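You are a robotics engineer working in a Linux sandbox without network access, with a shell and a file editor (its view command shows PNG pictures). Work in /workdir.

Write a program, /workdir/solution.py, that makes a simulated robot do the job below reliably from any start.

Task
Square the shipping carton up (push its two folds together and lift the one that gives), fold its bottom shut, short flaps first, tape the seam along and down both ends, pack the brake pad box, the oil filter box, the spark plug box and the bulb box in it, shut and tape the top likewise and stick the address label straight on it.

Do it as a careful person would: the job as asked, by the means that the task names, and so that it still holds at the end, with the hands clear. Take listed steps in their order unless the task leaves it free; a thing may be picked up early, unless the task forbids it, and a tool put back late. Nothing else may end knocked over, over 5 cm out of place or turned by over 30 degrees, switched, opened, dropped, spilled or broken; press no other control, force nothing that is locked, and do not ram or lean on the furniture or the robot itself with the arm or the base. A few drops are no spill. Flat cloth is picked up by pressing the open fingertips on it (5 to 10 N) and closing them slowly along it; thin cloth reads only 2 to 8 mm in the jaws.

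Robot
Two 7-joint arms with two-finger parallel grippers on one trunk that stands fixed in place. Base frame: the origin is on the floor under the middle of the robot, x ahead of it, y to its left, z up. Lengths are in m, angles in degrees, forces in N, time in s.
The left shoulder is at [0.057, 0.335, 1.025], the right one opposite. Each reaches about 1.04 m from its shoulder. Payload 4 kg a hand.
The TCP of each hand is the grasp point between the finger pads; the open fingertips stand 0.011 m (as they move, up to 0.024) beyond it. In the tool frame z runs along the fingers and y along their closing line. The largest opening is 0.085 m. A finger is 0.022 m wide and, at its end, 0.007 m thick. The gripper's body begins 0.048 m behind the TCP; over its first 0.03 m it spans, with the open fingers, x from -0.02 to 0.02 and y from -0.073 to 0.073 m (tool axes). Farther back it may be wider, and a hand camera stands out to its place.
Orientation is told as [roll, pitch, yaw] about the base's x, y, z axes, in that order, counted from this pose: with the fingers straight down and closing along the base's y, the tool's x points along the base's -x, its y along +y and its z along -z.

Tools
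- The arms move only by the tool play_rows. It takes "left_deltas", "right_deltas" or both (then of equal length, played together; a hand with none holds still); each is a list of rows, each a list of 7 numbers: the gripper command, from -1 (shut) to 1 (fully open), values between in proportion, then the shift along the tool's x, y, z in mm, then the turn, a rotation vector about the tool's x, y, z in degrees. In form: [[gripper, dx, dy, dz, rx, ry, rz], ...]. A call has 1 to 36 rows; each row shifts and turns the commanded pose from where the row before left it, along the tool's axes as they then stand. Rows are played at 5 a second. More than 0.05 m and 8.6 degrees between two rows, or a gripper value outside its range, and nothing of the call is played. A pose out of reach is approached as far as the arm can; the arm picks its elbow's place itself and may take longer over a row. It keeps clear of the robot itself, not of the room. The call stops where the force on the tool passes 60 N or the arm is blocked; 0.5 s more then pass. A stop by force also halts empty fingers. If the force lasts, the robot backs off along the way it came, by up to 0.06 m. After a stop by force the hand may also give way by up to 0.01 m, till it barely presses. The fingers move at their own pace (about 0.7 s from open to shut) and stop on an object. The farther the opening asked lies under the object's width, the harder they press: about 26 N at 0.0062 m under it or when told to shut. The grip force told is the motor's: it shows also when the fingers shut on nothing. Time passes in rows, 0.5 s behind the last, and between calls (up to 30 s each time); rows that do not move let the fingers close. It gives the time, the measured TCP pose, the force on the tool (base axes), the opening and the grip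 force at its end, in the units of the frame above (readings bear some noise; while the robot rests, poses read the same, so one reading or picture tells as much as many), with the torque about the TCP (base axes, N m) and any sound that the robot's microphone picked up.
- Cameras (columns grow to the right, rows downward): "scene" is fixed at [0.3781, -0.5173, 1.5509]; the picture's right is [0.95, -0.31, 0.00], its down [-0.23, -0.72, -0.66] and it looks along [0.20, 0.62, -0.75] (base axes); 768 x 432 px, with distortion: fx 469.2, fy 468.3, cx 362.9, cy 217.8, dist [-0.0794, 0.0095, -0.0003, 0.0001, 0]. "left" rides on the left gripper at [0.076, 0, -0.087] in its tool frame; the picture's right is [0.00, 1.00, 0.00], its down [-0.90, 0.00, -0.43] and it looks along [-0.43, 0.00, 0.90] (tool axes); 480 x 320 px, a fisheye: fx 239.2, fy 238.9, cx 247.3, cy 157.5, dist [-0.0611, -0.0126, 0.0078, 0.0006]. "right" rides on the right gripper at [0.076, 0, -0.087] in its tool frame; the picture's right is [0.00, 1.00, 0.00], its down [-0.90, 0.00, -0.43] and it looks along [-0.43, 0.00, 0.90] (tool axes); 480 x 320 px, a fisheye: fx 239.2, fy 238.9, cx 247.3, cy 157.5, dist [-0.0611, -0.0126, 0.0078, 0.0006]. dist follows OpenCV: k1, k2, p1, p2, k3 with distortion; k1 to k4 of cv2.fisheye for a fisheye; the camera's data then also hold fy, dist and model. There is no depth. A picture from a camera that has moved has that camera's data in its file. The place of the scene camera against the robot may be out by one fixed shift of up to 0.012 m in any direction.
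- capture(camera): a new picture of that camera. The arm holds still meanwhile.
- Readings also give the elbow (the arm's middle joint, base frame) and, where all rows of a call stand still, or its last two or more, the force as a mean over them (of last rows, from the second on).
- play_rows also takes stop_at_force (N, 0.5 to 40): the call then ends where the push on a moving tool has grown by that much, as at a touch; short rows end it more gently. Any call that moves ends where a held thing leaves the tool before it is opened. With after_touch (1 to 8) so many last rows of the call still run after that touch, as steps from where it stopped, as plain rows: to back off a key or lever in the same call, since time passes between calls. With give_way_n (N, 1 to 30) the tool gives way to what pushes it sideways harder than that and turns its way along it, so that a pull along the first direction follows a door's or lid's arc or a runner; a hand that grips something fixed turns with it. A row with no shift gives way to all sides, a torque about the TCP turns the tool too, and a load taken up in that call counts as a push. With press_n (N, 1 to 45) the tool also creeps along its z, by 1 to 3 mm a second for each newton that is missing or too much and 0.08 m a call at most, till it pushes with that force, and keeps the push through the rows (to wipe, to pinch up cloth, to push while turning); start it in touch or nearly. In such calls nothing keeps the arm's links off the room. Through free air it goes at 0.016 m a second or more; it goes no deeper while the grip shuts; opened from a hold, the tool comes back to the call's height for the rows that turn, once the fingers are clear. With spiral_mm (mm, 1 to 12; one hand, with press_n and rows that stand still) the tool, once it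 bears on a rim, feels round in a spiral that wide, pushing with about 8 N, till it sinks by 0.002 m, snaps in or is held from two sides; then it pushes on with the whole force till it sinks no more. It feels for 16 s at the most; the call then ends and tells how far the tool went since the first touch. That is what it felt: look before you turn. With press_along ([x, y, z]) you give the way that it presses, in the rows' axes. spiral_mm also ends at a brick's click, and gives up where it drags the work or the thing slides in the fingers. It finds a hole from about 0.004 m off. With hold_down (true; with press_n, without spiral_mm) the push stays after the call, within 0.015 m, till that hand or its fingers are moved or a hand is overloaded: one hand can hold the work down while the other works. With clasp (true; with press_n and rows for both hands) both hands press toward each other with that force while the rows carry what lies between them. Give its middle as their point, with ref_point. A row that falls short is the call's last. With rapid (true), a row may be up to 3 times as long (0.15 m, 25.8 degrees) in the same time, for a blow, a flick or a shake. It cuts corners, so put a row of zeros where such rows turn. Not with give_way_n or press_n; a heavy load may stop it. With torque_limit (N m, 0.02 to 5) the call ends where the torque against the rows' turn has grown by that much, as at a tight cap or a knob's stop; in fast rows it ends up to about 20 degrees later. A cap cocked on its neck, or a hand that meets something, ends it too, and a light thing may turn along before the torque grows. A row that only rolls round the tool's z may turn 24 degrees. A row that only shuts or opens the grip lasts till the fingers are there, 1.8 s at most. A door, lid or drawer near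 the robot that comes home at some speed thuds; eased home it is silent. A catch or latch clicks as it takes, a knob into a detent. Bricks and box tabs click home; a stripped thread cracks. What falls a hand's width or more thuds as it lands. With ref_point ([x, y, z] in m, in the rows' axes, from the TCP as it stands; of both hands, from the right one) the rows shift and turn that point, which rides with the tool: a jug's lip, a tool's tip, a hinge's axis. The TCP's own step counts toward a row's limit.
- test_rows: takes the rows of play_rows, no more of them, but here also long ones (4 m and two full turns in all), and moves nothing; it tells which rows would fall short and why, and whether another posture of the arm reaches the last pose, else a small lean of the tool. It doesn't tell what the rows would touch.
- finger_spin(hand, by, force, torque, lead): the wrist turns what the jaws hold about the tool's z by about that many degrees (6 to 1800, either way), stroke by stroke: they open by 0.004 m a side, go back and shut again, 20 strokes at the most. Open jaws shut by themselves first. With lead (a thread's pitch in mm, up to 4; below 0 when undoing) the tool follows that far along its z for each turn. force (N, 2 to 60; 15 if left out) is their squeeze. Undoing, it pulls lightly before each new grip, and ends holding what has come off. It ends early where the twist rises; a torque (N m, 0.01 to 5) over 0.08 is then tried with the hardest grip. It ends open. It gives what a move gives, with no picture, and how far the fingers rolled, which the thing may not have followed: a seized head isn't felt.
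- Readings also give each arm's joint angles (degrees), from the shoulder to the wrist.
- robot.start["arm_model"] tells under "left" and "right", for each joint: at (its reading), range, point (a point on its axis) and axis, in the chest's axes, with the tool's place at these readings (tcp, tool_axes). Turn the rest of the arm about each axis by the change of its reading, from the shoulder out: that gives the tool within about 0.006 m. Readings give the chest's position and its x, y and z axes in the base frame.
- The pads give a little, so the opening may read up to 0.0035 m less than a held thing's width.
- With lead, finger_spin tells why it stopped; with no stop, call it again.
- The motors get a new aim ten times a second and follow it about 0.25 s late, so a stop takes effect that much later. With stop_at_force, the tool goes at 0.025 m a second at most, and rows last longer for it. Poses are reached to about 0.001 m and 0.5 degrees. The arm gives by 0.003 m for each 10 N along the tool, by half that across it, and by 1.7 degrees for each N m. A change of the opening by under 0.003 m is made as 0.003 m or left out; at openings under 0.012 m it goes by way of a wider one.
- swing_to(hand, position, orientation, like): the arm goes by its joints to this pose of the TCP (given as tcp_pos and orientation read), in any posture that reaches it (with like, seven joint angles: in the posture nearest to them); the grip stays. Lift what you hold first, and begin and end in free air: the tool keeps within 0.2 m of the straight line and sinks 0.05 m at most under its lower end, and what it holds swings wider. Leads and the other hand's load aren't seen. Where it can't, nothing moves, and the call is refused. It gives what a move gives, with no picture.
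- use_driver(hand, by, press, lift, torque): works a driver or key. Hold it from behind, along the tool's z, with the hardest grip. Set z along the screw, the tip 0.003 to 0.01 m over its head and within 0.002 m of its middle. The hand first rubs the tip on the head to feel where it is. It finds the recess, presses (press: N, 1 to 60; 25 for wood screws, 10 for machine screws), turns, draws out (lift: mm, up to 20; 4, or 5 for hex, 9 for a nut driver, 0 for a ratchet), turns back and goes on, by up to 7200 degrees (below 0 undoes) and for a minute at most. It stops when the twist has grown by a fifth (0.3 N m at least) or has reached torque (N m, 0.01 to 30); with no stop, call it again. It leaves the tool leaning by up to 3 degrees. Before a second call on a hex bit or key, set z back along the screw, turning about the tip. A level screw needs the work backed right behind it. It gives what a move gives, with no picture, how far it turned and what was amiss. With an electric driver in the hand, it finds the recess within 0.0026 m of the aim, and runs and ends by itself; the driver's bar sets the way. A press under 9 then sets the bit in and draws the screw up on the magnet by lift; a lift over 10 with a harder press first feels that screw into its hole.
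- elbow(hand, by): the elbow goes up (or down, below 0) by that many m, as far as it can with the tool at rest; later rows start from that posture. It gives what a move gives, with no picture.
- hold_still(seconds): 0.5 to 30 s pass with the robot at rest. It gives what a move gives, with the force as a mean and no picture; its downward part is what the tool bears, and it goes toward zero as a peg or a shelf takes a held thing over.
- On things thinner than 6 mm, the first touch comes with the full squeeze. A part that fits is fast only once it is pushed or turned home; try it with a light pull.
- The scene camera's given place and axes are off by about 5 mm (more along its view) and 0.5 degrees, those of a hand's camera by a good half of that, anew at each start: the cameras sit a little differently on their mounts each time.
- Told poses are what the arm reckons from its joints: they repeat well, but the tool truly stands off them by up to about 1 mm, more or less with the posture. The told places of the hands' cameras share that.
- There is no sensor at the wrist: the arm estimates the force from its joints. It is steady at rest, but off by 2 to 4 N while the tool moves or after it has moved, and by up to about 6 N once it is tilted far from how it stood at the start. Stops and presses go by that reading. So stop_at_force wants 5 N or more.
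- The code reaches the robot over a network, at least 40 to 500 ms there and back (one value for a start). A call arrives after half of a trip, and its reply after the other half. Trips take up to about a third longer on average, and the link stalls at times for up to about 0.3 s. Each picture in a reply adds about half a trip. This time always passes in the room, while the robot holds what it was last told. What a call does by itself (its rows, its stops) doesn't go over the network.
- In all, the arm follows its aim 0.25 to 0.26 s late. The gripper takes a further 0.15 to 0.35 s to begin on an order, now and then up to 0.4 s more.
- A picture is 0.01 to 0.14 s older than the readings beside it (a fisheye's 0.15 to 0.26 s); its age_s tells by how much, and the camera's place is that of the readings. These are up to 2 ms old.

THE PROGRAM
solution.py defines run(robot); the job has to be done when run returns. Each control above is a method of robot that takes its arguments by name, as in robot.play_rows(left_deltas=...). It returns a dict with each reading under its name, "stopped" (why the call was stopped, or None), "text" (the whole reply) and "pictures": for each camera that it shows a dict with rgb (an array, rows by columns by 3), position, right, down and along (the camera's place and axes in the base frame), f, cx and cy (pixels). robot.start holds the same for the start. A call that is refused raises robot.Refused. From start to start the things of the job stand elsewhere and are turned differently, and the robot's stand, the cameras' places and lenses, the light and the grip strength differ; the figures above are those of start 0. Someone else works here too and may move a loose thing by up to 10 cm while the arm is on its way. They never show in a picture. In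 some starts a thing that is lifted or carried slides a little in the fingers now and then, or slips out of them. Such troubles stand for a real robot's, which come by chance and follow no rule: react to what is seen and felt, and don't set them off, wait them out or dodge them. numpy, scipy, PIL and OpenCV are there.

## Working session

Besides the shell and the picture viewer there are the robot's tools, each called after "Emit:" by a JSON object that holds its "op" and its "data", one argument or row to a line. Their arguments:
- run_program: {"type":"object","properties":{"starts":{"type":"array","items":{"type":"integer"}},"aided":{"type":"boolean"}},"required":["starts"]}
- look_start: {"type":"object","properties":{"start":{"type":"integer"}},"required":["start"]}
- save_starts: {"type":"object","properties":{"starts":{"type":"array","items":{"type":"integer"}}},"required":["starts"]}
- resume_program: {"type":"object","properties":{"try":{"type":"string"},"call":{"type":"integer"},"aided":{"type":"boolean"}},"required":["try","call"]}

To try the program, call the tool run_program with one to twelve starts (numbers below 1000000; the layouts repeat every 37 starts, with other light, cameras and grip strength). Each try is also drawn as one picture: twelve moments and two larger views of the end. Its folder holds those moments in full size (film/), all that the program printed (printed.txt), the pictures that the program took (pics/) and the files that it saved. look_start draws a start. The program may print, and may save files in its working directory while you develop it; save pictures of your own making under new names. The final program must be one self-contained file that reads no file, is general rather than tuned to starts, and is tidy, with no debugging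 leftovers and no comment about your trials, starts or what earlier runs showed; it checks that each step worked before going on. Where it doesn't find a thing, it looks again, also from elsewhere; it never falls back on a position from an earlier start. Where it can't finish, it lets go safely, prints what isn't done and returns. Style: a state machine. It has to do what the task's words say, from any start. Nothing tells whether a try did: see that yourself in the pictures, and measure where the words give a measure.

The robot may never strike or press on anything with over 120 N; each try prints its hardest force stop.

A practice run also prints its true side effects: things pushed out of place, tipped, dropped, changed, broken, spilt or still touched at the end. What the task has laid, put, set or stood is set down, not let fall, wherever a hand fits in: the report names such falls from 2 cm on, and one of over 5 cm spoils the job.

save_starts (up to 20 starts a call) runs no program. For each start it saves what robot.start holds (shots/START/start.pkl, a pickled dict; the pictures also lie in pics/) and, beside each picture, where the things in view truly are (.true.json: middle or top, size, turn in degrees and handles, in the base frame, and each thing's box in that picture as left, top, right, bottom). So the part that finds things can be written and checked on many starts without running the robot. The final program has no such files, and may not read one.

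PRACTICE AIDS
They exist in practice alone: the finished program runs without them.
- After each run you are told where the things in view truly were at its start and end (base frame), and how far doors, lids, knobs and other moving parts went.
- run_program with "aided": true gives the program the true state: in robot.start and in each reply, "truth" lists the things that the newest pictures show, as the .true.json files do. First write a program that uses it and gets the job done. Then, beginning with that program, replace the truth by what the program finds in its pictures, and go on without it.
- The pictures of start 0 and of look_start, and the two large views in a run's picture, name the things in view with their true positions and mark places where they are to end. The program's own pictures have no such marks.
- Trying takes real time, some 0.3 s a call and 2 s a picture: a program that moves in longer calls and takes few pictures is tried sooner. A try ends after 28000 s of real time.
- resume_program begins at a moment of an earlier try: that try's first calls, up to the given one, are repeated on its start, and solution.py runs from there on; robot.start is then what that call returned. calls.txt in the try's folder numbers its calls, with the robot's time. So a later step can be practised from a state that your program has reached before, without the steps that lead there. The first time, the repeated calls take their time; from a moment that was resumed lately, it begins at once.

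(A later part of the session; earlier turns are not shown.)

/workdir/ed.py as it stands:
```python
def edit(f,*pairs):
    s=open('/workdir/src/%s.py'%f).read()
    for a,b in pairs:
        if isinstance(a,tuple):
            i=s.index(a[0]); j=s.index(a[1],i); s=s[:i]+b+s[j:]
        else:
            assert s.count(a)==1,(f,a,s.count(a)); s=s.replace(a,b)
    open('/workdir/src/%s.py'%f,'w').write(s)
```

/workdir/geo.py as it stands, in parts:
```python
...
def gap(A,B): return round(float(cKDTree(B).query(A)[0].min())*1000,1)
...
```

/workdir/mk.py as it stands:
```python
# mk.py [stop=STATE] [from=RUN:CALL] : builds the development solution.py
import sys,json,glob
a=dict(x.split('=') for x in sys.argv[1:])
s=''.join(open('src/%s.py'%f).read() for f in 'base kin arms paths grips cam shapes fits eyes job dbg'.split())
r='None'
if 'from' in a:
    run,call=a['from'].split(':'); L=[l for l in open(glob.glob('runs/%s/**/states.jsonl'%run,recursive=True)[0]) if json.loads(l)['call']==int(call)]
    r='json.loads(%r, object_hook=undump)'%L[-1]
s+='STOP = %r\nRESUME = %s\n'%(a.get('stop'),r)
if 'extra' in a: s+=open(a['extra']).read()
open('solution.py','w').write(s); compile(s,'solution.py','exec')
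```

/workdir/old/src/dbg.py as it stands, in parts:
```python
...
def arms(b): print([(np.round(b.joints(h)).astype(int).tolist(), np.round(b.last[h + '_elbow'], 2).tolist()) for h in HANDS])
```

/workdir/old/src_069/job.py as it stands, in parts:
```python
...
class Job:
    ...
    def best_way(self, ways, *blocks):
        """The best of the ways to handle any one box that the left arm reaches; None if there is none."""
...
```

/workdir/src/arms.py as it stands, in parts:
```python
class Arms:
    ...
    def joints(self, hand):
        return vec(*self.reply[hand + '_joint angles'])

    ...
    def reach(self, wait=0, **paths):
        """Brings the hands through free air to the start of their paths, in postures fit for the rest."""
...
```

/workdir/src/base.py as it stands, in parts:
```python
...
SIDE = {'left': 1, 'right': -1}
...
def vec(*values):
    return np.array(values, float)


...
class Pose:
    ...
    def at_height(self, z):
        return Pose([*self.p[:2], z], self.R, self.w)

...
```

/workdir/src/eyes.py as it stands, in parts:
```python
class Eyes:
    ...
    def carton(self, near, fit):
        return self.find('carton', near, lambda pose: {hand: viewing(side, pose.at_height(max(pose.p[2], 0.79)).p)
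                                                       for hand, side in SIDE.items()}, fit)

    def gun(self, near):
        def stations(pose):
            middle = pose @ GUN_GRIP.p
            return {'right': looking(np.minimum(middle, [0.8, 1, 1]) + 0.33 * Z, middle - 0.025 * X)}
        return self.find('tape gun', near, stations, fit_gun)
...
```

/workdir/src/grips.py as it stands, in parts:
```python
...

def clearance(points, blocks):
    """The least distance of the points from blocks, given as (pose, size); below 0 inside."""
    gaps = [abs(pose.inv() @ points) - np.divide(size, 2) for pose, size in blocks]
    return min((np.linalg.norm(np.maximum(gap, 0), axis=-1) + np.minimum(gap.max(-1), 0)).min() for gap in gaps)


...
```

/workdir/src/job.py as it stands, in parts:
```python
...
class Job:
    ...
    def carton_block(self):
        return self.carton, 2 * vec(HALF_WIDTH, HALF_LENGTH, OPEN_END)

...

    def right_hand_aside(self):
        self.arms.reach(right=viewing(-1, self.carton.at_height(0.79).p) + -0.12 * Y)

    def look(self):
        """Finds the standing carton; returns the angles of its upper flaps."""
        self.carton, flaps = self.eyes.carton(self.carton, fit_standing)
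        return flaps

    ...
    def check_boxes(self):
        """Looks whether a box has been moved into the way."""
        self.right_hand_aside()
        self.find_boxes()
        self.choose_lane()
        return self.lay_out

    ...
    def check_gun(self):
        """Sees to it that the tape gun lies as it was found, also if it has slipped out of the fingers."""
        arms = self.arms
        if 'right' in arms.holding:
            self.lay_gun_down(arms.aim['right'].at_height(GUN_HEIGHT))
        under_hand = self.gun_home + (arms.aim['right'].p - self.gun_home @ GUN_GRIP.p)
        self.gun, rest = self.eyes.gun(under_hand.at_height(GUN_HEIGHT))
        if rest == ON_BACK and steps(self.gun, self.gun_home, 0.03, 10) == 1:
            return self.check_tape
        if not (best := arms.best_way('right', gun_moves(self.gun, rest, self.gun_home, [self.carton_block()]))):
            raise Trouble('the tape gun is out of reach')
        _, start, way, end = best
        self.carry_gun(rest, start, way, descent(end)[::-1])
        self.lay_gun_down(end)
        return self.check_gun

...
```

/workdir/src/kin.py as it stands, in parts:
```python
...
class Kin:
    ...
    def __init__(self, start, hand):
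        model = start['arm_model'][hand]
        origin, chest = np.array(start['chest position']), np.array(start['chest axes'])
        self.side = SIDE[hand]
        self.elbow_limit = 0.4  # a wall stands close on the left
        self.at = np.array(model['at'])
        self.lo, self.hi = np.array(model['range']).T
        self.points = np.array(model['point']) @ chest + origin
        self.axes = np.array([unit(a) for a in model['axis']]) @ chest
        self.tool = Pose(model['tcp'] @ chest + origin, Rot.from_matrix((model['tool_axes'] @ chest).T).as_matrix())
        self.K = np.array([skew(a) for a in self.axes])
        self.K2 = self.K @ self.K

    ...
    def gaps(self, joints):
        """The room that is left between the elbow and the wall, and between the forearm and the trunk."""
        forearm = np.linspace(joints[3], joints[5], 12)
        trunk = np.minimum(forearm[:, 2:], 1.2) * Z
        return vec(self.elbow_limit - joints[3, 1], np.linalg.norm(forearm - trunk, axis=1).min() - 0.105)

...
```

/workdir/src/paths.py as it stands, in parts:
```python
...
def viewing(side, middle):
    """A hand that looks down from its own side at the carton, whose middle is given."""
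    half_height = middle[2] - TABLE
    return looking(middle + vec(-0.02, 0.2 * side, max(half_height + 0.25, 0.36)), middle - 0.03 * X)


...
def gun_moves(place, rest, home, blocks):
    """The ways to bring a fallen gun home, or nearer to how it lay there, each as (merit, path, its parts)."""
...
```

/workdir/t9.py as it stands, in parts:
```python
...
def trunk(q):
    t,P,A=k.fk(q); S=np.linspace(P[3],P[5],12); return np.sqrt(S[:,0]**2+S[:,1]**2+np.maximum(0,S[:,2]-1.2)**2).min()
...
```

```bash
cd /workdir && cat lg.py | head -30; python3 lg.py 072_start32 136 182 | cut -c1-220; grep -n "TROUBLE" runs/072_start32/*/out.txt runs/072_start32/out.txt 2>/dev/null | cut -c1-250; ls runs/072_start32
```

```text
import sys,json
run=sys.argv[1]; a,b=int(sys.argv[2]),int(sys.argv[3])
for l in open('/workdir/runs/%s/log.jsonl'%run):
    d=json.loads(l)
    if a<=d['n']<=b and d['name']!='capture':
        print(d['n'],d['name'][:5],d['tag'][-22:],round(d['clock']),*['| %s %s F%s w%.1f'%(h[0],[round(x,3) for x in d[h+'_tcp_pos']],[round(x) for x in d[h+'_force']],1000*d[h+'_gripper_width']) for h in (sys.argv[4:] or ('left','right'))],d.get('heard') or '')
136 play_ un:1481/carry_gun:1359 270 | l [0.592, 0.061, 1.141] F[0, -1, -2] w84.7 | r [0.652, -0.43, 0.98] F[0, -1, 2] w60.5 
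137 play_ un:1481/carry_gun:1360 272 | l [0.592, 0.061, 1.141] F[0, 1, -1] w84.7 | r [0.652, -0.43, 0.838] F[-2, -2, 0] w60.5 
139 play_ un:1481/carry_gun:1363 274 | l [0.592, 0.061, 1.141] F[0, 0, 0] w84.7 | r [0.691, -0.422, 0.769] F[-1, -1, 2] w60.5 
140 play_ un:1481/carry_gun:1364 276 | l [0.592, 0.061, 1.141] F[0, 0, 0] w84.7 | r [0.691, -0.422, 0.769] F[-3, -3, 5] w22.0 
141 play_ un:1481/carry_gun:1366 278 | l [0.593, 0.061, 1.141] F[0, 0, 0] w84.7 | r [0.691, -0.421, 0.809] F[0, -1, -2] w22.0 
142 play_ un:1481/carry_gun:1367 283 | l [0.592, 0.061, 1.141] F[0, -2, 1] w84.7 | r [0.759, -0.313, 0.962] F[0, -1, 3] w44.8 
143 play_ work:1713/recover:1686 285 | l [0.58, 0.075, 1.165] F[0, -1, 0] w84.7 | r [0.759, -0.313, 0.961] F[1, -1, 3] w44.8 
144 play_ work:1713/recover:1686 286 | l [0.58, 0.074, 1.165] F[-1, 0, 0] w84.7 | r [0.747, -0.329, 1.05] F[0, -2, 1] w44.8 
145 play_ heck_gun:1538/gun:1180 290 | l [0.58, 0.074, 1.165] F[-2, -1, 0] w84.7 | r [0.708, -0.329, 0.991] F[0, -1, 0] w84.7 
147 play_ heck_gun:1538/gun:1180 294 | l [0.58, 0.074, 1.165] F[-2, 0, -1] w84.7 | r [0.764, -0.1, 0.989] F[0, -1, 0] w84.7 
148 refus un:1544/carry_gun:1359 294 | l [0.58, 0.074, 1.165] F[-2, 0, -1] w84.7 | r [0.764, -0.1, 0.989] F[0, -1, 0] w84.7 
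149 swing un:1544/carry_gun:1359 310 | l [0.58, 0.074, 1.165] F[-2, 0, -1] w84.7 | r [0.858, 0.21, 1.269] F[-2, -2, 2] w84.7 
149 refus un:1544/carry_gun:1359 310 | l [0.58, 0.074, 1.165] F[-2, 0, -1] w84.7 | r [0.858, 0.21, 1.269] F[-2, -2, 2] w84.7 
149 refus un:1544/carry_gun:1359 310 | l [0.58, 0.074, 1.165] F[-2, 0, -1] w84.7 | r [0.858, 0.21, 1.269] F[-2, -2, 2] w84.7 
149 refus un:1544/carry_gun:1359 310 | l [0.58, 0.074, 1.165] F[-2, 0, -1] w84.7 | r [0.858, 0.21, 1.269] F[-2, -2, 2] w84.7 
149 refus un:1544/carry_gun:1359 310 | l [0.58, 0.074, 1.165] F[-2, 0, -1] w84.7 | r [0.858, 0.21, 1.269] F[-2, -2, 2] w84.7 
149 refus un:1544/carry_gun:1359 310 | l [0.58, 0.074, 1.165] F[-2, 0, -1] w84.7 | r [0.858, 0.21, 1.269] F[-2, -2, 2] w84.7 
149 refus un:1544/carry_gun:1359 310 | l [0.58, 0.074, 1.165] F[-2, 0, -1] w84.7 | r [0.858, 0.21, 1.269] F[-2, -2, 2] w84.7 
149 refus un:1544/carry_gun:1359 310 | l [0.58, 0.074, 1.165] F[-2, 0, -1] w84.7 | r [0.858, 0.21, 1.269] F[-2, -2, 2] w84.7 
149 refus un:1544/carry_gun:1359 310 | l [0.58, 0.074, 1.165] F[-2, 0, -1] w84.7 | r [0.858, 0.21, 1.269] F[-2, -2, 2] w84.7 
150 play_ un:1544/carry_gun:1359 312 | l [0.58, 0.074, 1.165] F[-1, -1, -1] w84.7 | r [0.857, 0.207, 1.267] F[0, -1, 0] w60.9 
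151 play_ work:1713/recover:1686 314 | l [0.568, 0.087, 1.189] F[0, -1, -1] w84.7 | r [0.857, 0.208, 1.267] F[0, -1, 0] w60.9 
152 play_ work:1713/recover:1686 315 | l [0.568, 0.087, 1.189] F[0, 0, -1] w84.7 | r [0.834, 0.188, 1.263] F[0, -2, 0] w60.9 
153 play_ work:1713/recover:1686 316 | l [0.555, 0.101, 1.213] F[0, -1, 0] w84.7 | r [0.834, 0.189, 1.263] F[0, -2, 0] w60.9 
154 play_ work:1713/recover:1686 317 | l [0.556, 0.101, 1.212] F[0, 0, 0] w84.7 | r [0.811, 0.17, 1.259] F[-1, -3, 1] w60.9 
155 play_ work:1713/recover:1686 319 | l [0.543, 0.113, 1.237] F[0, 1, -1] w84.7 | r [0.811, 0.17, 1.258] F[-2, -3, 0] w60.9 
156 play_ work:1713/recover:1686 320 | l [0.543, 0.113, 1.237] F[-2, 0, 0] w84.7 | r [0.788, 0.15, 1.255] F[2, -1, 1] w60.9 
157 play_ work:1713/recover:1686 321 | l [0.531, 0.126, 1.262] F[-1, -2, -1] w84.7 | r [0.788, 0.15, 1.254] F[2, -1, 1] w60.9 
158 play_ work:1713/recover:1686 322 | l [0.531, 0.126, 1.262] F[-2, -2, -1] w84.7 | r [0.765, 0.131, 1.25] F[-1, -1, 1] w60.9 
159 play_ work:1713/recover:1686 324 | l [0.519, 0.14, 1.286] F[-1, -1, -3] w84.7 | r [0.765, 0.131, 1.25] F[-1, -1, 1] w60.9 
160 play_ work:1713/recover:1686 325 | l [0.519, 0.139, 1.285] F[0, 0, -2] w84.7 | r [0.742, 0.112, 1.246] F[0, 0, 0] w60.9 
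161 play_ work:1713/recover:1686 326 | l [0.506, 0.152, 1.309] F[-2, 0, -1] w84.7 | r [0.742, 0.112, 1.246] F[0, -1, 0] w60.9 
162 play_ work:1713/recover:1686 328 | l [0.506, 0.152, 1.309] F[0, 1, -1] w84.7 | r [0.72, 0.093, 1.242] F[0, -1, 0] w60.9 
163 play_ heck_gun:1538/gun:1180 332 | l [0.506, 0.152, 1.309] F[-3, 0, 1] w84.7 | r [0.68, 0.095, 0.989] F[0, -2, 1] w85.1 
165 play_ heck_gun:1538/gun:1180 336 | l [0.506, 0.152, 1.31] F[-1, 0, 1] w84.7 | r [0.765, -0.106, 0.987] F[1, -1, 1] w85.1 
167 swing un:1544/carry_gun:1359 358 | l [0.506, 0.152, 1.309] F[-1, 0, 0] w84.7 | r [0.759, -0.047, 0.981] F[0, 1, -1] w85.1 
168 play_ un:1544/carry_gun:1359 359 | l [0.506, 0.152, 1.309] F[-1, 0, 0] w84.7 | r [0.758, -0.046, 0.98] F[-1, 0, -1] w60.5 
169 play_ un:1544/carry_gun:1360 361 | l [0.506, 0.152, 1.31] F[2, 1, 2] w84.7 | r [0.758, -0.045, 0.928] F[0, -2, 5] w60.5 
170 play_ work:1713/recover:1686 362 | l [0.494, 0.165, 1.334] F[-2, 0, 0] w84.7 | r [0.759, -0.046, 0.93] F[-1, -2, 3] w60.5 
171 play_ work:1713/recover:1686 364 | l [0.494, 0.165, 1.333] F[-2, 1, 0] w84.7 | r [0.739, -0.029, 1.049] F[-1, -1, 0] w60.5 
172 swing heck_gun:1538/gun:1180 375 | l [0.494, 0.165, 1.333] F[-2, 1, 1] w84.7 | r [0.702, -0.03, 0.99] F[0, -1, 3] w60.5 
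173 play_ heck_gun:1538/gun:1180 377 | l [0.494, 0.165, 1.333] F[-2, 0, 1] w84.7 | r [0.702, -0.031, 0.99] F[0, -1, 1] w85.1 
175 play_ heck_gun:1538/gun:1180 380 | l [0.494, 0.165, 1.333] F[-1, 0, 1] w84.7 | r [0.766, -0.107, 0.989] F[0, 0, 2] w85.1 
177 swing un:1544/carry_gun:1359 401 | l [0.494, 0.165, 1.333] F[1, 0, 0] w84.7 | r [0.758, -0.047, 0.981] F[0, -1, 1] w85.1 
178 play_ un:1544/carry_gun:1359 402 | l [0.494, 0.165, 1.333] F[1, 0, 0] w84.7 | r [0.758, -0.047, 0.98] F[0, -1, 1] w60.5 
179 play_ un:1544/carry_gun:1360 404 | l [0.494, 0.165, 1.333] F[-2, 1, -2] w84.7 | r [0.763, -0.049, 0.924] F[0, -1, 4] w60.5 
180 play_ work:1713/recover:1686 405 | l [0.482, 0.177, 1.357] F[-1, -1, 0] w84.7 | r [0.765, -0.051, 0.925] F[0, -2, 3] w60.5 
181 play_ work:1713/recover:1686 408 | l [0.482, 0.177, 1.357] F[-1, 0, -1] w84.7 | r [0.744, -0.033, 1.047] F[0, 0, 0] w60.5 
182 swing heck_gun:1538/gun:1180 419 | l [0.482, 0.177, 1.357] F[-1, 2, -1] w84.7 | r [0.707, -0.034, 0.99] F[0, -1, 1] w60.5 
runs/072_start32/out.txt:30:TROUBLE 100 test drop at 4 [('take_gun', 1481), ('carry_gun', 1367), ('move', 1815)]
runs/072_start32/out.txt:47:TROUBLE 142 test drop at 6 [('take_gun', 1481), ('carry_gun', 1367), ('move', 1815)]
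runs/072_start32/out.txt:53:TROUBLE 150 right hand out of reach, approached as far as the arm can: row 1 (row 1: the arm would meet the other arm; short by 0.022 m and 7.0 degrees) [('check_gun', 1544), ('carry_gun', 1359), ('reach', 386)]
runs/072_start32/out.txt:55:TROUBLE 152 the work is out of the right arm's reach [('check_gun', 1538), ('gun', 1180), ('find', 1758)]
runs/072_start32/out.txt:57:TROUBLE 154 the work is out of the right arm's reach [('check_gun', 1538), ('gun', 1180), ('find', 1758)]
runs/072_start32/out.txt:59:TROUBLE 156 the work is out of the right arm's reach [('check_gun', 1538), ('gun', 1180), ('find', 1758)]
runs/072_start32/out.txt:61:TROUBLE 158 the work is out of the right arm's reach [('check_gun', 1538), ('gun', 1180), ('find', 1758)]
runs/072_start32/out.txt:63:TROUBLE 160 the work is out of the right arm's reach [('check_gun', 1538), ('gun', 1180), ('find', 1758)]
runs/072_start32/out.txt:68:TROUBLE 169 stopped in row 7 (right hand): the force on the tool passed its limit at 81 N (the readings are from after the stop); the commanded pose is now the measured one [('check_gun', 1544), ('carry_gun', 1360), ('move
runs/072_start32/out.txt:73:TROUBLE 179 stopped in row 7 (right hand): the force on the tool passed its limit at 76 N (the readings are from after the stop); the commanded pose is now the measured one [('check_gun', 1544), ('carry_gun', 1360), ('move
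calls.txt
film
film.png
log.jsonl
out.txt
pics
printed.txt
solution.py
states.jsonl
```

View /workdir/runs/072_start32/film.png

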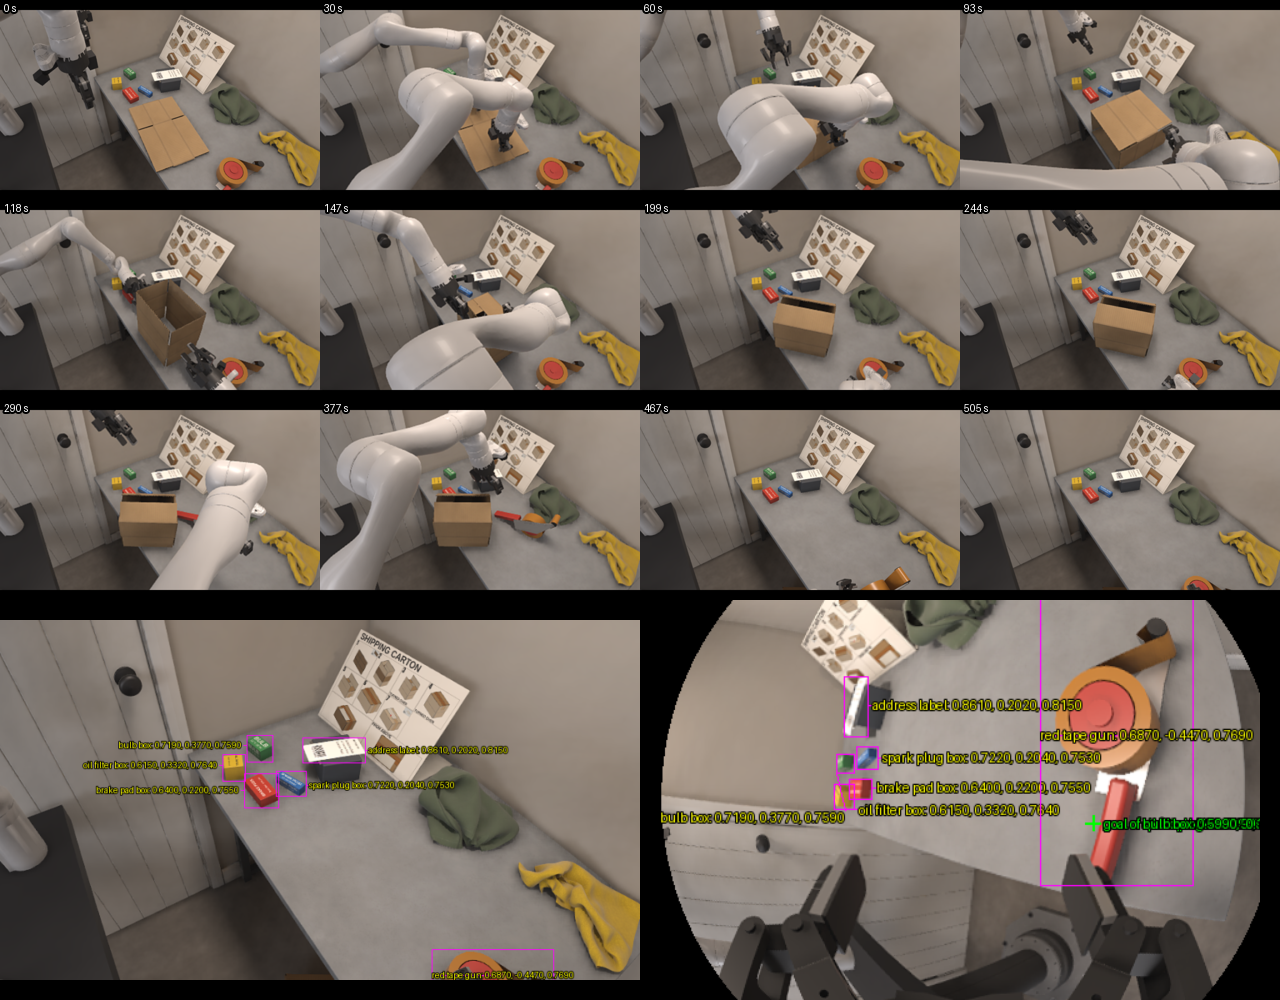

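```bash
cd /workdir && cat t19.py; cat x_drop.py; python3 - <<'E'
import json
for l in open('runs/072_start32/log.jsonl'):
    d=json.loads(l)
    if d['n'] in (147,148,149,167,169,177,179,187,188,189) and d['name']!='capture':
        print(d['n'],d['name'],d['right_joint angles'],d['right_orientation'],[round(x) for x in d['kw'].get('like',[])], d['tail'][-1:][:200])
E
```

```text
# Monte-Carlo of gun recovery
import sys; A=sys.argv[1:]; sys.argv=['x']
exec(open('dry.py').read().split("if __name__")[0])
rng=np.random.default_rng(int(A[0]))
def find(self,what,near,stations,fit):
    self.views(**stations(near)); self.views(**stations(W[0])); return W[0],W[1]
Eyes.find=find
_l=Job.lay_gun_down
def lay(self,hand):
    _l(self,hand); g=hand@self.grip.inv(); roll=np.degrees(np.arctan2(g.R[2,1],g.R[2,2])); rest=min(RIGHTING,key=lambda r:abs(wrap(r[0]-roll))+abs(r[1]-57*g.R[2,0])/3)
    p=level(0,0,GUN_HEIGHT,g.yaw); W[:]=(p+(g@GUN_GRIP.p-p@GUN_GRIP.p)).at_height(GUN_HEIGHT),rest; H.append('b%.0f>%d%s'%(-1000*(self.grip.p[0]+0.1825),g.yaw,rest))
Job.lay_gun_down=lay
for i in range(int(A[1])):
    n=int(rng.integers(37)); N=str(n); L=LAY[N]; r=Fake(n); r.swings=[]; job=r.job=Job(r); job.survey()
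    y=np.clip(-0.06,job.lane-0.035,max(job.lane,rightmost(job.blocks())-0.21)); job.carton=C=level(job.edge+max(0.115,0.61-job.edge),y,middle_height(180),np.interp(y,[-0.14,-0.06,0],[41,49,52]))
    while 1:
        rest=list(RIGHTING)[rng.integers(4)]; p=level(0,0,0,rng.uniform(-180,180)); mid=C@vec(0,-0.22,0)+rng.normal(0,0.06,3); p=(p+(mid-p@vec(-0.12,0.04,0))).at_height(GUN_HEIGHT)
        if clearance(borders(gun_body(resting(p,rest))),[job.carton_block()])>0 and mid[0]>job.edge+0.05: break
    W=[p,rest]; H=[]; job.arms.reach(right=job.taping_way(GUN_GRIP)); job.recover(job.take_gun); r.log=[]; t0=time.time(); err=''
    try:
        for k in range(7):
            if job.check_gun()!=job.check_gun: break
        else: err='LOOP'
    except Trouble as e:
        import traceback; err='FAIL %s %s'%([(f.name,f.lineno) for f in traceback.extract_tb(e.__traceback__)][1:4],e)
    hc=min([(clearance(np.vstack([hp(P['right'])[::7],armpts(r.k['right'],q['right'])-0.045*Z]),[(C,(0.157,0.227,0.2))]),t) for t,q,P,*_ in r.log],default=(0,''))
    ht=min([np.vstack([hp(P['right'])[::7],armpts(r.k['right'],q['right'])-0.045*Z])[:,2].min()-TABLE for t,q,P,*_ in r.log],default=0)
    print(n,(p@GUN_GRIP.p)[:2].round(2),round(p.yaw),rest,H,'carton %.3f %s table %.3f'%(hc[0],hc[1][10:]*int(hc[0]<0.005),ht),'%.0fs'%(time.time()-t0),err,flush=True)
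MAX_VISITS=12
_mv=Arms.move; DROPS=[]
def move(self,*a,**k):
    p=k.get('right')
    if self.holding.get('right')=='tape gun' and isinstance(p,list) and len(p)==9 and 'take_gun' in SPY.tag() and len(DROPS)<2:
        rng=np.random.default_rng(int(1e4*abs(self.joints('right')).sum())); i=int(rng.integers(4,10)); DROPS.append(i)
        _mv(self,speed=0.1,right=p[:i]+[p[i-1].jaws(0.045)],wait=0.8); self.holding.pop('right')
        raise Trouble('test drop at %d'%i)
    return _mv(self,*a,**k)
Arms.move=move
_rel=Arms.release
def release(self,hand,w):
    self.robot.capture(camera='scene'); _rel(self,hand,w); self.robot.capture(camera='scene')
Arms.release=release
147 play_rows [4.0, 58.1, -59.3, 46.1, 62.8, 76.3, -43.8] [0.1, 23.1, 180.0] [] []
148 refused [4.0, 58.1, -59.3, 46.1, 62.8, 76.3, -43.8] [0.1, 23.1, 180.0] [29, 71, -60, 33, -74, -98, -133] []
149 swing_to [16.1, 64.9, -60.7, 39.7, -6.8, -10.9, -86.1] [-104.0, -55.2, 142.2] [16, 65, -60, 40, -6, -11, -88] []
149 refused [16.1, 64.9, -60.7, 39.7, -6.8, -10.9, -86.1] [-104.0, -55.2, 142.2] [29, 71, -60, 33, -74, -98, -133] []
149 refused [16.1, 64.9, -60.7, 39.7, -6.8, -10.9, -86.1] [-104.0, -55.2, 142.2] [22, 68, -60, 37, -40, -54, -109] []
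149 refused [16.1, 64.9, -60.7, 39.7, -6.8, -10.9, -86.1] [-104.0, -55.2, 142.2] [28, 74, -70, 33, -64, -101, -131] []
149 refused [16.1, 64.9, -60.7, 39.7, -6.8, -10.9, -86.1] [-104.0, -55.2, 142.2] [22, 69, -65, 37, -36, -56, -109] []
149 refused [16.1, 64.9, -60.7, 39.7, -6.8, -10.9, -86.1] [-104.0, -55.2, 142.2] [19, 67, -63, 38, -21, -33, -97] []
149 refused [16.1, 64.9, -60.7, 39.7, -6.8, -10.9, -86.1] [-104.0, -55.2, 142.2] [27, 76, -80, 33, -54, -104, -130] []
149 refused [16.1, 64.9, -60.7, 39.7, -6.8, -10.9, -86.1] [-104.0, -55.2, 142.2] [22, 70, -70, 36, -31, -57, -108] []
149 refused [16.1, 64.9, -60.7, 39.7, -6.8, -10.9, -86.1] [-104.0, -55.2, 142.2] [19, 68, -66, 38, -19, -34, -97] []
167 swing_to [28.2, 70.5, -58.4, 34.7, -75.5, -97.0, -133.0] [37.0, -38.8, -92.4] [28, 71, -60, 35, -74, -97, -133] []
169 play_rows [27.7, 73.8, -58.5, 33.5, -78.4, -95.3, -132.7] [31.3, -37.3, -88.9] [] ['stopped in row 7 (right hand): the force on the tool passed its limit at 81 N (the readings are from after the stop); the commanded pose is now the measured one']
177 swing_to [28.3, 70.2, -57.3, 34.8, -76.7, -96.8, -133.5] [37.1, -38.6, -92.6] [28, 71, -60, 35, -74, -98, -133] ['stops so far: 1, the hardest at 81 N']
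179 play_rows [27.0, 74.3, -59.2, 33.6, -77.7, -94.6, -133.0] [31.6, -36.8, -89.2] [] ['stopped in row 7 (right hand): the force on the tool passed its limit at 76 N (the readings are from after the stop); the commanded pose is now the measured one']
187 swing_to [27.9, 70.9, -60.2, 35.1, -73.8, -97.6, -133.4] [37.3, -38.6, -92.8] [28, 71, -60, 34, -74, -98, -133] ['stops so far: 2, the hardest at 81 N']
188 play_rows [27.9, 70.8, -60.2, 35.2, -73.8, -97.7, -133.6] [37.3, -38.6, -92.8] [] ['stops so far: 2, the hardest at 81 N']
189 play_rows [26.1, 79.6, -57.4, 41.8, -71.8, -92.0, -146.3] [38.4, -38.0, -93.7] [] ['stops so far: 2, the hardest at 81 N']
```

```bash
cd /workdir && cp -r src old/src_072 && python3 - <<'E'
from ed import *
edit('kin',("""        self.at = np.array(model['at'])""","""        self.obstacles = []
        self.at = np.array(model['at'])"""),
('''"""The room that is left between the elbow and the wall, and between the forearm and the trunk."""''','''"""The room between the elbow and the wall, and between the forearm and the trunk or an obstacle."""'''),
("""        return vec(self.elbow_limit - joints[3, 1], np.linalg.norm(forearm - trunk, axis=1).min() - 0.105)""",
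"""        room = min(np.linalg.norm(forearm - trunk, axis=1).min() - 0.105, clearance(forearm, self.obstacles) - 0.03)
        return vec(self.elbow_limit - joints[3, 1], room)"""))
edit('grips',("""    return min((np.linalg.norm(np.maximum(gap, 0), axis=-1) + np.minimum(gap.max(-1), 0)).min() for gap in gaps)""",
"""    distances = [np.linalg.norm(np.maximum(gap, 0), axis=-1) + np.minimum(gap.max(-1), 0) for gap in gaps]
    return np.min(distances, initial=np.inf)""")) if 'def clearance' in open('src/grips.py').read() else edit('paths',("""    return min((np.linalg.norm(np.maximum(gap, 0), axis=-1) + np.minimum(gap.max(-1), 0)).min() for gap in gaps)""",
"""    distances = [np.linalg.norm(np.maximum(gap, 0), axis=-1) + np.minimum(gap.max(-1), 0) for gap in gaps]
    return np.min(distances, initial=np.inf)"""))
edit('eyes',("np.minimum(middle, [0.8, 1, 1])","np.minimum(middle, [0.8, -0.05, 1])"))
s=open('src/job.py').read().replace("self.right_hand_aside()","self.step_aside('right')"); open('src/job.py','w').write(s)
edit('job',("""    def right_hand_aside(self):
        self.arms.reach(right=viewing(-1, self.carton.at_height(0.79).p) + -0.12 * Y)
""","""    def step_aside(self, hand):
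        self.arms.reach(**{hand: viewing(SIDE[hand], self.carton.at_height(0.79).p) + SIDE[hand] * 0.12 * Y})
"""),
("""            return self.check_tape
        if not (best := arms.best_way('right', gun_moves(self.gun, rest, self.gun_home, [self.carton_block()]))):
""","""            arms.kin['right'].obstacles = []
            return self.check_tape
        with suppress(Trouble):
            self.look()
        self.step_aside('left')
        blocks = arms.kin['right'].obstacles = [self.carton_block()]
        if not (best := arms.best_way('right', gun_moves(self.gun, rest, self.gun_home, blocks))):
"""))
E
cat dry.py dryeyes.py; nproc
```

```text
import os; os.environ['OMP_NUM_THREADS']='1'
from dev import *
for _f in ('arms','eyes','job'): exec(open('/workdir/src/%s.py'%_f).read())
exec(open('/workdir/geo.py').read())
import inspect
LAY=json.load(open('layouts.json'))
class Fake:
    class Refused(Exception): pass
    def __init__(s,n):
        s.start=pickle.load(open('shots/%d/start.pkl'%n,'rb')); s.k={h:Kin(s.start,h) for h in SIDE}
        s.q={h:vec(*s.start[h+'_joint angles']) for h in SIDE}; s.t=0; s.log=[]
        s.P={h:Pose(s.start[h+'_tcp_pos'],Rot.from_euler('xyz',s.start[h+'_orientation'],degrees=True).as_matrix()@FINGERS_DOWN,OPEN) for h in SIDE}
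    def rep(s):
        r={'stopped':None,'text':'','clock':s.t}
        for h in SIDE:
            r[h+'_tcp_pos']=s.P[h].p; r[h+'_orientation']=Rot.from_matrix(s.P[h].R@FINGERS_DOWN.T).as_euler('xyz',degrees=True); r[h+'_gripper_width']=s.P[h].w; r[h+'_joint angles']=s.q[h]; r[h+'_force']=[0,0,0]; r[h+'_grasp_force']=20
        return r
    def tag(s):
        f=inspect.currentframe(); t=[]
        while f:
            if isinstance(f.f_locals.get('self'),(Job,Eyes)) and f.f_code.co_name not in('both','come_down','go_up'): t.append('%s:%d'%(f.f_code.co_name,f.f_lineno) if isinstance(f.f_locals.get('self'),Job) else 'look')
            f=f.f_back
        return ('T' if s.job.upright else 'B')+'/'.join(dict.fromkeys(t[::-1]))
    def play_rows(s,left_deltas=None,right_deltas=None,**kw):
        tag=s.tag()
        for i in range(len(left_deltas or right_deltas)):
            for h,d in zip(SIDE,(left_deltas,right_deltas)):
                if d:
                    r=d[i]; assert np.linalg.norm(r[1:4])<=50 and np.linalg.norm(r[4:])<=8.6
                    s.P[h]=s.P[h]@Pose(vec(*r[1:4])/1000,cv2.Rodrigues(np.radians(r[4:]))[0],(r[0]+1)*OPEN/2)
                    q=s.k[h].ik(s.P[h],s.q[h])
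                    if q is None: raise Trouble('fake: out of reach')
                    s.q[h]=q
            s.t+=0.2; s.log.append((tag,dict(s.q),dict(s.P),False,s.ctx()))
        s.t+=0.8; return s.rep()
    def swing_to(s,hand,position,orientation,like):
        q0=s.q[hand]; tag=s.tag(); n=int(abs(like-q0).max()/8)+2; w=s.P[hand].w
        s.swings.append('%s.%s%d'%(tag.split(':')[0],hand[0],abs(like-q0).max()))
        for q in np.linspace(q0,like,n):
            s.q[hand]=q; s.P[hand]=s.k[hand].fk(q)[0].jaws(w); s.t+=0.2; s.log.append((tag,dict(s.q),dict(s.P),hand,s.ctx()))
        return s.rep()
    def ctx(s):
        f=inspect.currentframe(); free=False
        while f: free|=f.f_code.co_name=='reach'; f=f.f_back
        return s.job.carton,dict(s.job.arms.holding),free,getattr(s.job.eyes,'form',None)
    def hold_still(s,seconds): s.t+=seconds; return s.rep()
exec(open('dryeyes.py').read())
def dry(n,verbose=False):
    global N; N=str(n); r=Fake(n); r.swings=[]; job=r.job=Job(r); st=job.survey; err=''
    try:
        seq=[]
        while st:
            seq.append(st.__name__); st=st()
            if len(seq)>60: raise Trouble(seq[-5:])
    except Trouble as e:
        import traceback; err='FAIL %s %s %s'%(job.upright,[(f.name,f.lineno) for f in traceback.extract_tb(e.__traceback__)][1:4],e)
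    W={}; r.k=job.arms.kin
    for tag,q,P,sw,(C,hold,free,form) in r.log:
        A={h:armpts(r.k[h],q[h]) for h in SIDE}; A2={h:np.vstack([A[h],np.linspace(P[h].back(0.15).p,P[h].back(0.05).p,5)]) for h in SIDE}
        d=cKDTree(A2['left']).query(A2['right'])[0].min()
        w=W.setdefault(tag,dict(sl=0,sr=0,aa=9,wall=9,hh=999,sw=9)); w['q']=q
        w['sl']=max(w['sl'],r.k['left'].strain([q['left']])); w['sr']=max(w['sr'],r.k['right'].strain([q['right']])); w['aa']=min(w['aa'],d)
        w['wall']=min(w['wall'],LAY[N]['wall']-max(A['left'][:,1].max()+0.05,(P['left']@hand_points(P['left'].w))[:,1].max()))
        if d<0.2: w['hh']=min(w['hh'],gap(hp(P['left'])[::3],hp(P['right'])[::3]))
        if hold.get('right'): w['hh']=min(w['hh'],gap(P['right']@GUN_GRIP.inv()@GUNPTS[::3],hp(P['left'])[::3]),gap(P['right']@GUN_GRIP.inv()@GUNPTS[::3],A['left'])-48)
        if free and form is not None:
            for h in SIDE:
                if last[h] is P[h]: continue
                pts=np.vstack([hp(P[h])[::7],A[h]-0.045*Z])
                if hold.get(h)=='tape gun': pts=np.vstack([pts,P[h]@GUN_GRIP.inv()@GUNPTS[::5]])
                top=(C@form)[...,2].max()
                w['sw']=min(w['sw'],clearance(pts,[(C.at_height(top-0.2),(0.157 if C.p[2]>0.75 else 0.25,0.227,0.4)),(level(job.edge+0.5,0,0.315),(1,2,1))]))
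        last=P
    print('== %d t=%.0f %s swings %s'%(n,r.t,err,len(r.swings)))
    for i,(tag,w) in enumerate(W.items()):
        if verbose or (i and (w['sl']>6 or w['sr']>6 or w['aa']<0.118 or w['wall']<0.015 or w['hh']<12 or w['sw']<0.02 and 'check_tape' not in tag)):
            print('   %-28s str %.1f %.1f aa %.3f hh %3.0f wall %.3f sw %.3f'%(tag,w['sl'],w['sr'],w['aa'],w['hh'],w['wall'],w['sw']),*([np.round(w['q'][h]).astype(int).tolist() for h in SIDE] if verbose else []))
    return r
if __name__=='__main__':
    for a in sys.argv[1:]: dry(int(a.strip('v')),'v' in a); sys.stdout.flush()
class Dummy:
    def patch(self,*a): return None
gun_patch=box_patch=label_patch=lambda *a: None
def _grasp(self,hand,name,w,width,play=0): self.move(**{hand:self.aim[hand].jaws(w)}); self.holding[hand]=self.last=name
Arms.grasp=_grasp
_pause=Arms.pause
def pause(self,s): _pause(self,s); e=self.robot.job.eyes; e.shear=90; e.flaps=(50,90,50,90) if s<10 else (0,0,0,0)
Arms.pause=pause
class Eyes(Eyes):
    shear=2; was=False
    def view(self,h): return Dummy()
    def expect(self,*a): pass
    def survey(self):
        L=LAY[N]; C=level(*L['flat']); flat=level(L['edge']+0.16,C.p[1],TABLE)
        for q in (False,True): self.views(**{hand: surveying(side, flat.p, q) for hand, side in SIDE.items()})
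        return L['edge'],C,level(*L['gun']),level(*L['label']),{k:(level(*v),BOXES[k][1]) for k,v in L['boxes'].items()}
    def find(self,what,near,stations,fit):
        if self.robot.job.upright!=self.was: self.was=True; self.flaps=(0,0,0,0)
        if fit is fit_lying: self.form=lying_shape(self.shear)
        if fit is fit_standing: self.form=carton_shape(self.flaps)
        self.views(**stations(near))
        if getattr(fit,'func',0) is fit_rolled:
            self.form=carton_shape(); return near,{0.79:0,0.86:180}.get(round(near.p[2],2),90)
        return near,([self.shear] if fit is fit_lying else self.flaps if fit is fit_standing else BOXES[what][1] if what in BOXES else ON_BACK)
    def gun_grip(self): self.flaps=(90,)*4; return GUN_GRIP.turned(Y,-float(os.environ.get('DROOP',0)))
    def taped(self,carton): self.views(**{hand: carton @ facing_end(side) for hand, side in SIDE.items()}); return 1

    def contents(self,carton):
        self.views(**{hand: viewing(side, carton.p) for hand, side in SIDE.items()}); return [self.arms.last]
free_end=lambda *a: 0
_fb=Job.free_box
def free_box(self):
    (_,_,a,b),n=self.arms.best_way('left',self.box_ways(box_drags,(Pose([self.edge - 0.5, 0, TABLE]), (1, 4, 0.024)))); r=_fb(self); self.boxes[n]=(self.boxes[n][0]+(b.p-a.p),self.boxes[n][1]); return r
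Job.free_box=free_box
2
```

```bash
cd /workdir && sed -i 's/clearance(forearm, self.obstacles) - 0.03)/clearance(forearm, self.obstacles) - 0.04)/' src/kin.py && sed -i 's/^Eyes.find=find/Eyes.find=find\nJob.look=lambda s: s.arms.reach(**{h:viewing(d,s.carton.p) for h,d in SIDE.items()})/' t19.py && (timeout 560 python3 t19.py 1 25 > d1.txt 2>&1 & timeout 560 python3 t19.py 2 25 > d2.txt 2>&1; wait; cut -c1-230 d1.txt d2.txt)
```

```text
17 [ 0.86 -0.23] 162 (-90, -50) ['b20>-10(0, 0)', 'b-0>13(0, 0)'] carton 0.044  table 0.002 6s 
32 [ 0.88 -0.26] 118 (-90, 21) ['b30>-9(0, 0)', 'b-0>8(0, 0)'] carton 0.044  table 0.006 7s 
32 [ 0.71 -0.27] 14 (0, 0) ['b-0>8(0, 0)'] carton -0.005 :332/carry_gun:146 table 0.006 3s 
4 [ 0.79 -0.23] -132 (-90, 21) ['b50>-95(-90, 21)', 'b20>-10(0, 0)', 'b-0>21(0, 0)'] carton 0.044  table 0.002 12s 
0 [ 0.84 -0.08] -79 (0, 0) ['b-0>-33(0, 0)', 'b-0>-3(0, 0)'] carton 0.012  table 0.006 11s 
3 [ 0.69 -0.21] 15 (-90, -50) ['b40>0(-90, -50)', 'b30>-10(0, 0)', 'b0>-22(0, 0)'] carton -0.004 :332/carry_gun:146 table 0.001 11s 
10 [ 0.72 -0.25] 4 (-90, -50) ['b30>-4(-90, -50)', 'b25>-9(0, 0)', 'b-0>-3(0, 0)'] carton 0.012  table 0.004 10s 
18 [ 0.76 -0.13] -81 (-90, 21) ['b15>-38(-90, 21)', 'b20>-9(0, 0)', 'b-0>-8(0, 0)'] carton -0.041 :332/carry_gun:146 table 0.002 14s 
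17 [ 0.75 -0.13] 32 (0, 0) ['b-0>13(0, 0)'] carton 0.013  table 0.007 3s 
15 [ 0.74 -0.34] 48 (-90, -50) ['b15>-9(0, 0)', 'b-0>2(0, 0)'] carton 0.045  table 0.006 6s 
3 [ 0.67 -0.32] 16 (-90, 21) ['b20>-9(0, 0)', 'b-0>-22(0, 0)'] carton 0.039  table 0.002 6s 
5 [ 0.84 -0.18] -154 (-90, 21) ['b50>-67(-90, 21)', 'b20>-9(0, 0)', 'b-0>0(0, 0)'] carton 0.045  table 0.002 11s 
28 [ 0.72 -0.4 ] 122 (-180, 3) ['b19>-10(-90, 21)', 'b20>-10(0, 0)', 'b-0>-13(0, 0)'] carton 0.022  table 0.002 11s 
21 [ 0.65 -0.28] 0 (0, 0) ['b-0>-17(0, 0)'] carton 0.021  table 0.006 3s 
9 [ 0.74 -0.26] 2 (-180, 3) ['b15>-10(-90, 21)', 'b20>-10(0, 0)', 'b-0>-28(0, 0)'] carton 0.018  table 0.002 9s 
29 [ 0.94 -0.23] -135 (-90, -50) ['b30>-9(0, 0)', 'b-0>25(0, 0)'] carton 0.015  table -0.000 8s 
31 [ 0.82 -0.38] 123 (0, 0) ['b0>0(0, 0)'] carton 0.045  table 0.007 6s 
8 [ 0.68 -0.21] 8 (0, 0) ['b-0>-5(0, 0)'] carton -0.010 :332/carry_gun:146 table 0.007 3s 
25 [ 0.85 -0.24] 176 (0, 0) ['b-0>70(0, 0)', 'b0>0(0, 0)'] carton 0.027  table 0.006 11s 
7 [ 0.8 -0.3] 170 (-90, 21) ['b30>-10(0, 0)', 'b-0>25(0, 0)'] carton 0.044  table 0.006 6s 
26 [ 0.84 -0.3 ] 146 (-180, 3) ['b19>-9(-90, 21)', 'b20>-9(0, 0)', 'b-0>0(0, 0)'] carton 0.044  table 0.002 9s 
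8 [ 0.91 -0.13] -170 (0, 0) [] carton 0.035  table 0.228 15s FAIL [('check_gun', 330)] the tape gun is out of reach
28 [ 0.85 -0.13] -100 (0, 0) ['b-0>-48(0, 0)', 'b-0>-13(0, 0)'] carton 0.026  table 0.006 12s 
4 [ 0.94 -0.34] 130 (-90, -50) ['b10>-9(0, 0)', 'b-0>21(0, 0)'] carton 0.044  table 0.006 5s 
22 [ 0.82 -0.3 ] 99 (0, 0) ['b-0>13(0, 0)'] carton 0.045  table 0.007 4s 
30 [ 0.72 -0.32] -73 (-90, 21) ['b20>-9(0, 0)', 'b-0>-2(0, 0)'] carton 0.034  table 0.003 6s 
30 [ 0.83 -0.16] -112 (-90, -50) ['b20>-10(0, 0)', 'b-0>-2(0, 0)'] carton 0.022  table 0.002 6s 
11 [ 0.79 -0.2 ] -126 (-90, -50) ['b20>-10(0, 0)', 'b0>11(0, 0)'] carton 0.009  table 0.002 6s 
8 [ 0.96 -0.33] 153 (-90, 21) [] carton 0.045  table 0.229 8s FAIL [('check_gun', 330)] the tape gun is out of reach
17 [ 0.82 -0.22] 69 (-90, 21) ['b20>-10(0, 0)', 'b-0>13(0, 0)'] carton 0.045  table 0.002 5s 
18 [ 0.9  -0.27] -166 (-90, 21) [] carton 0.045  table 0.228 9s FAIL [('check_gun', 330)] the tape gun is out of reach
3 [ 0.78 -0.03] -41 (-90, 21) ['b15>-22(-90, 21)', 'b20>-10(0, 0)', 'b-0>-22(0, 0)'] carton -0.037 :332/carry_gun:150 table 0.002 28s 
30 [ 0.82 -0.18] -109 (0, 0) ['b-0>-45(0, 0)', 'b0>-2(0, 0)'] carton 0.016  table 0.006 14s 
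15 [ 0.75 -0.35] 120 (-180, 3) ['b19>-10(-90, 21)', 'b20>-10(0, 0)', 'b-0>2(0, 0)'] carton 0.026  table 0.002 11s 
0 [ 0.8  -0.21] 1 (-90, -50) ['b30>-5(-90, -50)', 'b25>-10(0, 0)', 'b-0>-3(0, 0)'] carton 0.006  table 0.004 10s 
22 [ 0.64 -0.27] 2 (0, 0) ['b0>13(0, 0)'] carton 0.011  table 0.006 2s 
22 [ 0.82 -0.22] -165 (0, 0) ['b0>-57(0, 0)', 'b-0>13(0, 0)'] carton 0.017  table 0.006 12s 
20 [ 0.74 -0.22] -104 (-90, 21) ['b20>-47(-90, 21)', 'b20>-9(0, 0)', 'b-0>9(0, 0)'] carton 0.006  table 0.002 10s 
0 [ 0.89 -0.19] 147 (-90, 21) ['b30>-10(0, 0)', 'b-0>-3(0, 0)'] carton 0.045  table 0.006 6s 
36 [ 0.9  -0.33] 97 (-90, -50) ['b15>-10(0, 0)', 'b-0>26(0, 0)'] carton 0.044  table 0.006 7s 
4 [ 0.77 -0.28] 41 (0, 0) ['b-0>21(0, 0)'] carton 0.044  table 0.006 3s 
36 [ 0.77 -0.35] 105 (-90, 21) ['b25>-10(0, 0)', 'b-0>26(0, 0)'] carton 0.044  table 0.006 7s 
14 [ 0.8  -0.28] 21 (0, 0) ['b-0>-15(0, 0)'] carton 0.045  table 0.006 3s 
20 [ 0.81 -0.16] -142 (-90, 21) ['b50>-62(-90, 21)', 'b20>-9(0, 0)', 'b-0>9(0, 0)'] carton 0.016  table 0.002 10s 
17 [ 0.95 -0.18] 160 (-180, 3) ['b49>108(-180, 3)', 'b20>-10(-90, 21)', 'b20>-10(0, 0)', 'b-0>13(0, 0)'] carton 0.045  table 0.002 17s 
35 [ 0.77 -0.21] -149 (-90, 21) ['b20>-65(-90, 21)', 'b20>-9(0, 0)', 'b-0>-15(0, 0)'] carton 0.030  table 0.002 14s 
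25 [ 0.87 -0.2 ] 141 (-90, 21) ['b30>-9(0, 0)', 'b-0>0(0, 0)'] carton 0.045  table 0.006 6s 
25 [ 0.83 -0.34] 166 (-90, 21) ['b50>60(-90, 21)', 'b20>-9(0, 0)', 'b-0>0(0, 0)'] carton 0.045  table 0.002 12s 
21 [ 0.82 -0.1 ] -87 (0, 0) ['b-0>-45(0, 0)', 'b-0>-17(0, 0)'] carton 0.014  table 0.006 8s 
9 [ 0.82 -0.23] -125 (-180, 3) ['b15>-55(-180, 3)', 'b20>-9(-90, 21)', 'b20>-10(0, 0)', 'b-0>-28(0, 0)'] carton 0.044  table 0.002 18s 
```

```bash
cd /workdir && (timeout 500 python3 dry.py 0 13 > d1.txt 2>&1 & timeout 500 python3 dry.py 27 32 > d2.txt 2>&1; wait; cat d1.txt d2.txt); python3 mk.py; cat rep.py fin.py ends.py
```

```text
== 0 t=1350 FAIL False [] ['check_gun', 'check_gun', 'check_gun', 'check_gun', 'check_gun'] swings 28
   Bstand:231/roll:84           str 0.2 6.9 aa 0.409 hh 999 wall 0.071 sw 9.000
== 13 t=1422 FAIL False [] ['check_gun', 'check_gun', 'check_gun', 'check_gun', 'check_gun'] swings 50
== 27 t=1353 FAIL False [] ['check_gun', 'check_gun', 'check_gun', 'check_gun', 'check_gun'] swings 10
   Bstand:228/look              str 1.0 10.7 aa 0.337 hh 999 wall 0.088 sw 0.029
   Bstand:231/roll:84           str 1.2 10.7 aa 0.409 hh 999 wall 0.087 sw 9.000
== 32 t=1398 FAIL False [] ['check_gun', 'check_gun', 'check_gun', 'check_gun', 'check_gun'] swings 48
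# rep.py RUNPREFIX : a short report of each try
from dev import *
for f in sorted(glob.glob('runs/%s*'%sys.argv[1])):
    run=f.split('/')[-1]; S=states(run); L=log(run)
    seq=[s['state'] for s in S]; c=Counter(seq)
    print(run,'t',[d['clock'] for d in L if 'clock' in d][-1],'last',seq[-2],{k:v for k,v in c.items() if v!={'lay_out':3,'stand':2,'fold':4,'take_gun':2,'tape':2,'leave_seam':2,'put_gun_back':2,'check_tape':2,'turn_over':2,'take_box':4,'pack_box':4,'check_packed':4}.get(k,1)})
    for l in open(f+'/out.txt'):
        if l.startswith('TROUBLE') or l.startswith('  !') and 'left the tool' not in l: print('   ',l.strip()[:170])
    for d in L:
        h=str(d.get('heard') or '')
        if 'thud' in h: print('    thud',d['n'],d['tag'][-30:])
# fin.py RUNPREFIX : boxes and label at the end, in the carton's frame
from dev import *
for f in sorted(glob.glob('runs/%s*'%sys.argv[1])):
    run=f.split('/')[-1]; last={}; C=None
    for d in log(run):
        T={t['name']:t for t in d.get('truth',[]) if 'centre' in t}
        if 'shipping carton left wall' in T and 'shipping carton right wall' in T:
            a,b=(vec(*T['shipping carton %s wall'%s]['centre']) for s in SIDE); C=level(*(a+b)/2,np.degrees(np.arctan2(b[0]-a[0],a[1]-b[1])))
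        for n,t in T.items():
            if C and (n in BOXES and 'check_packed' in d['tag'] or n=='address label'): last[n]='%s %s %d°/%d'%(n[:3],(1000*(C.inv()@t['centre'])).round().astype(int),wrap(t['yaw']-C.yaw,90),t['tilt'])
    print(run[4:],*last.values())
from dev import *
ims=[]
for run in sys.argv[1:]:
    for d in log(run):
        if d['name']=='capture' and re.search(r'check_tape:\d+/tape',d['tag']):
            im=rgb(run,d['n'])[20:260,90:400].copy(); cv2.putText(im,'%s %d %s'%(run[4:],d['n'],d['kw']['camera']),(5,15),0,0.5,(0,255,255)); ims.append(im)
tile(ims,4)
```

```bash
cd /workdir && sed -i "s/^        if getattr(fit,'func',0) is fit_rolled:/        if fit is fit_gun: near=self.robot.job.gun_home\n&/" dryeyes.py && (timeout 500 python3 dry.py 0 13 > d1.txt 2>&1 & timeout 500 python3 dry.py 27 32 > d2.txt 2>&1; wait; cat d1.txt d2.txt); sed -i "s/'check_tape':2,/'check_tape':2,'check_gun':2,/" rep.py
```

```text
== 0 t=727  swings 18
   Bstand:231/roll:84           str 0.2 6.9 aa 0.409 hh 999 wall 0.071 sw 9.000
== 13 t=710  swings 9
== 27 t=743  swings 16
   Bstand:228/look              str 1.0 10.7 aa 0.337 hh 999 wall 0.088 sw 0.029
   Bstand:231/roll:84           str 1.2 10.7 aa 0.409 hh 999 wall 0.087 sw 9.000
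== 32 t=717  swings 11
```

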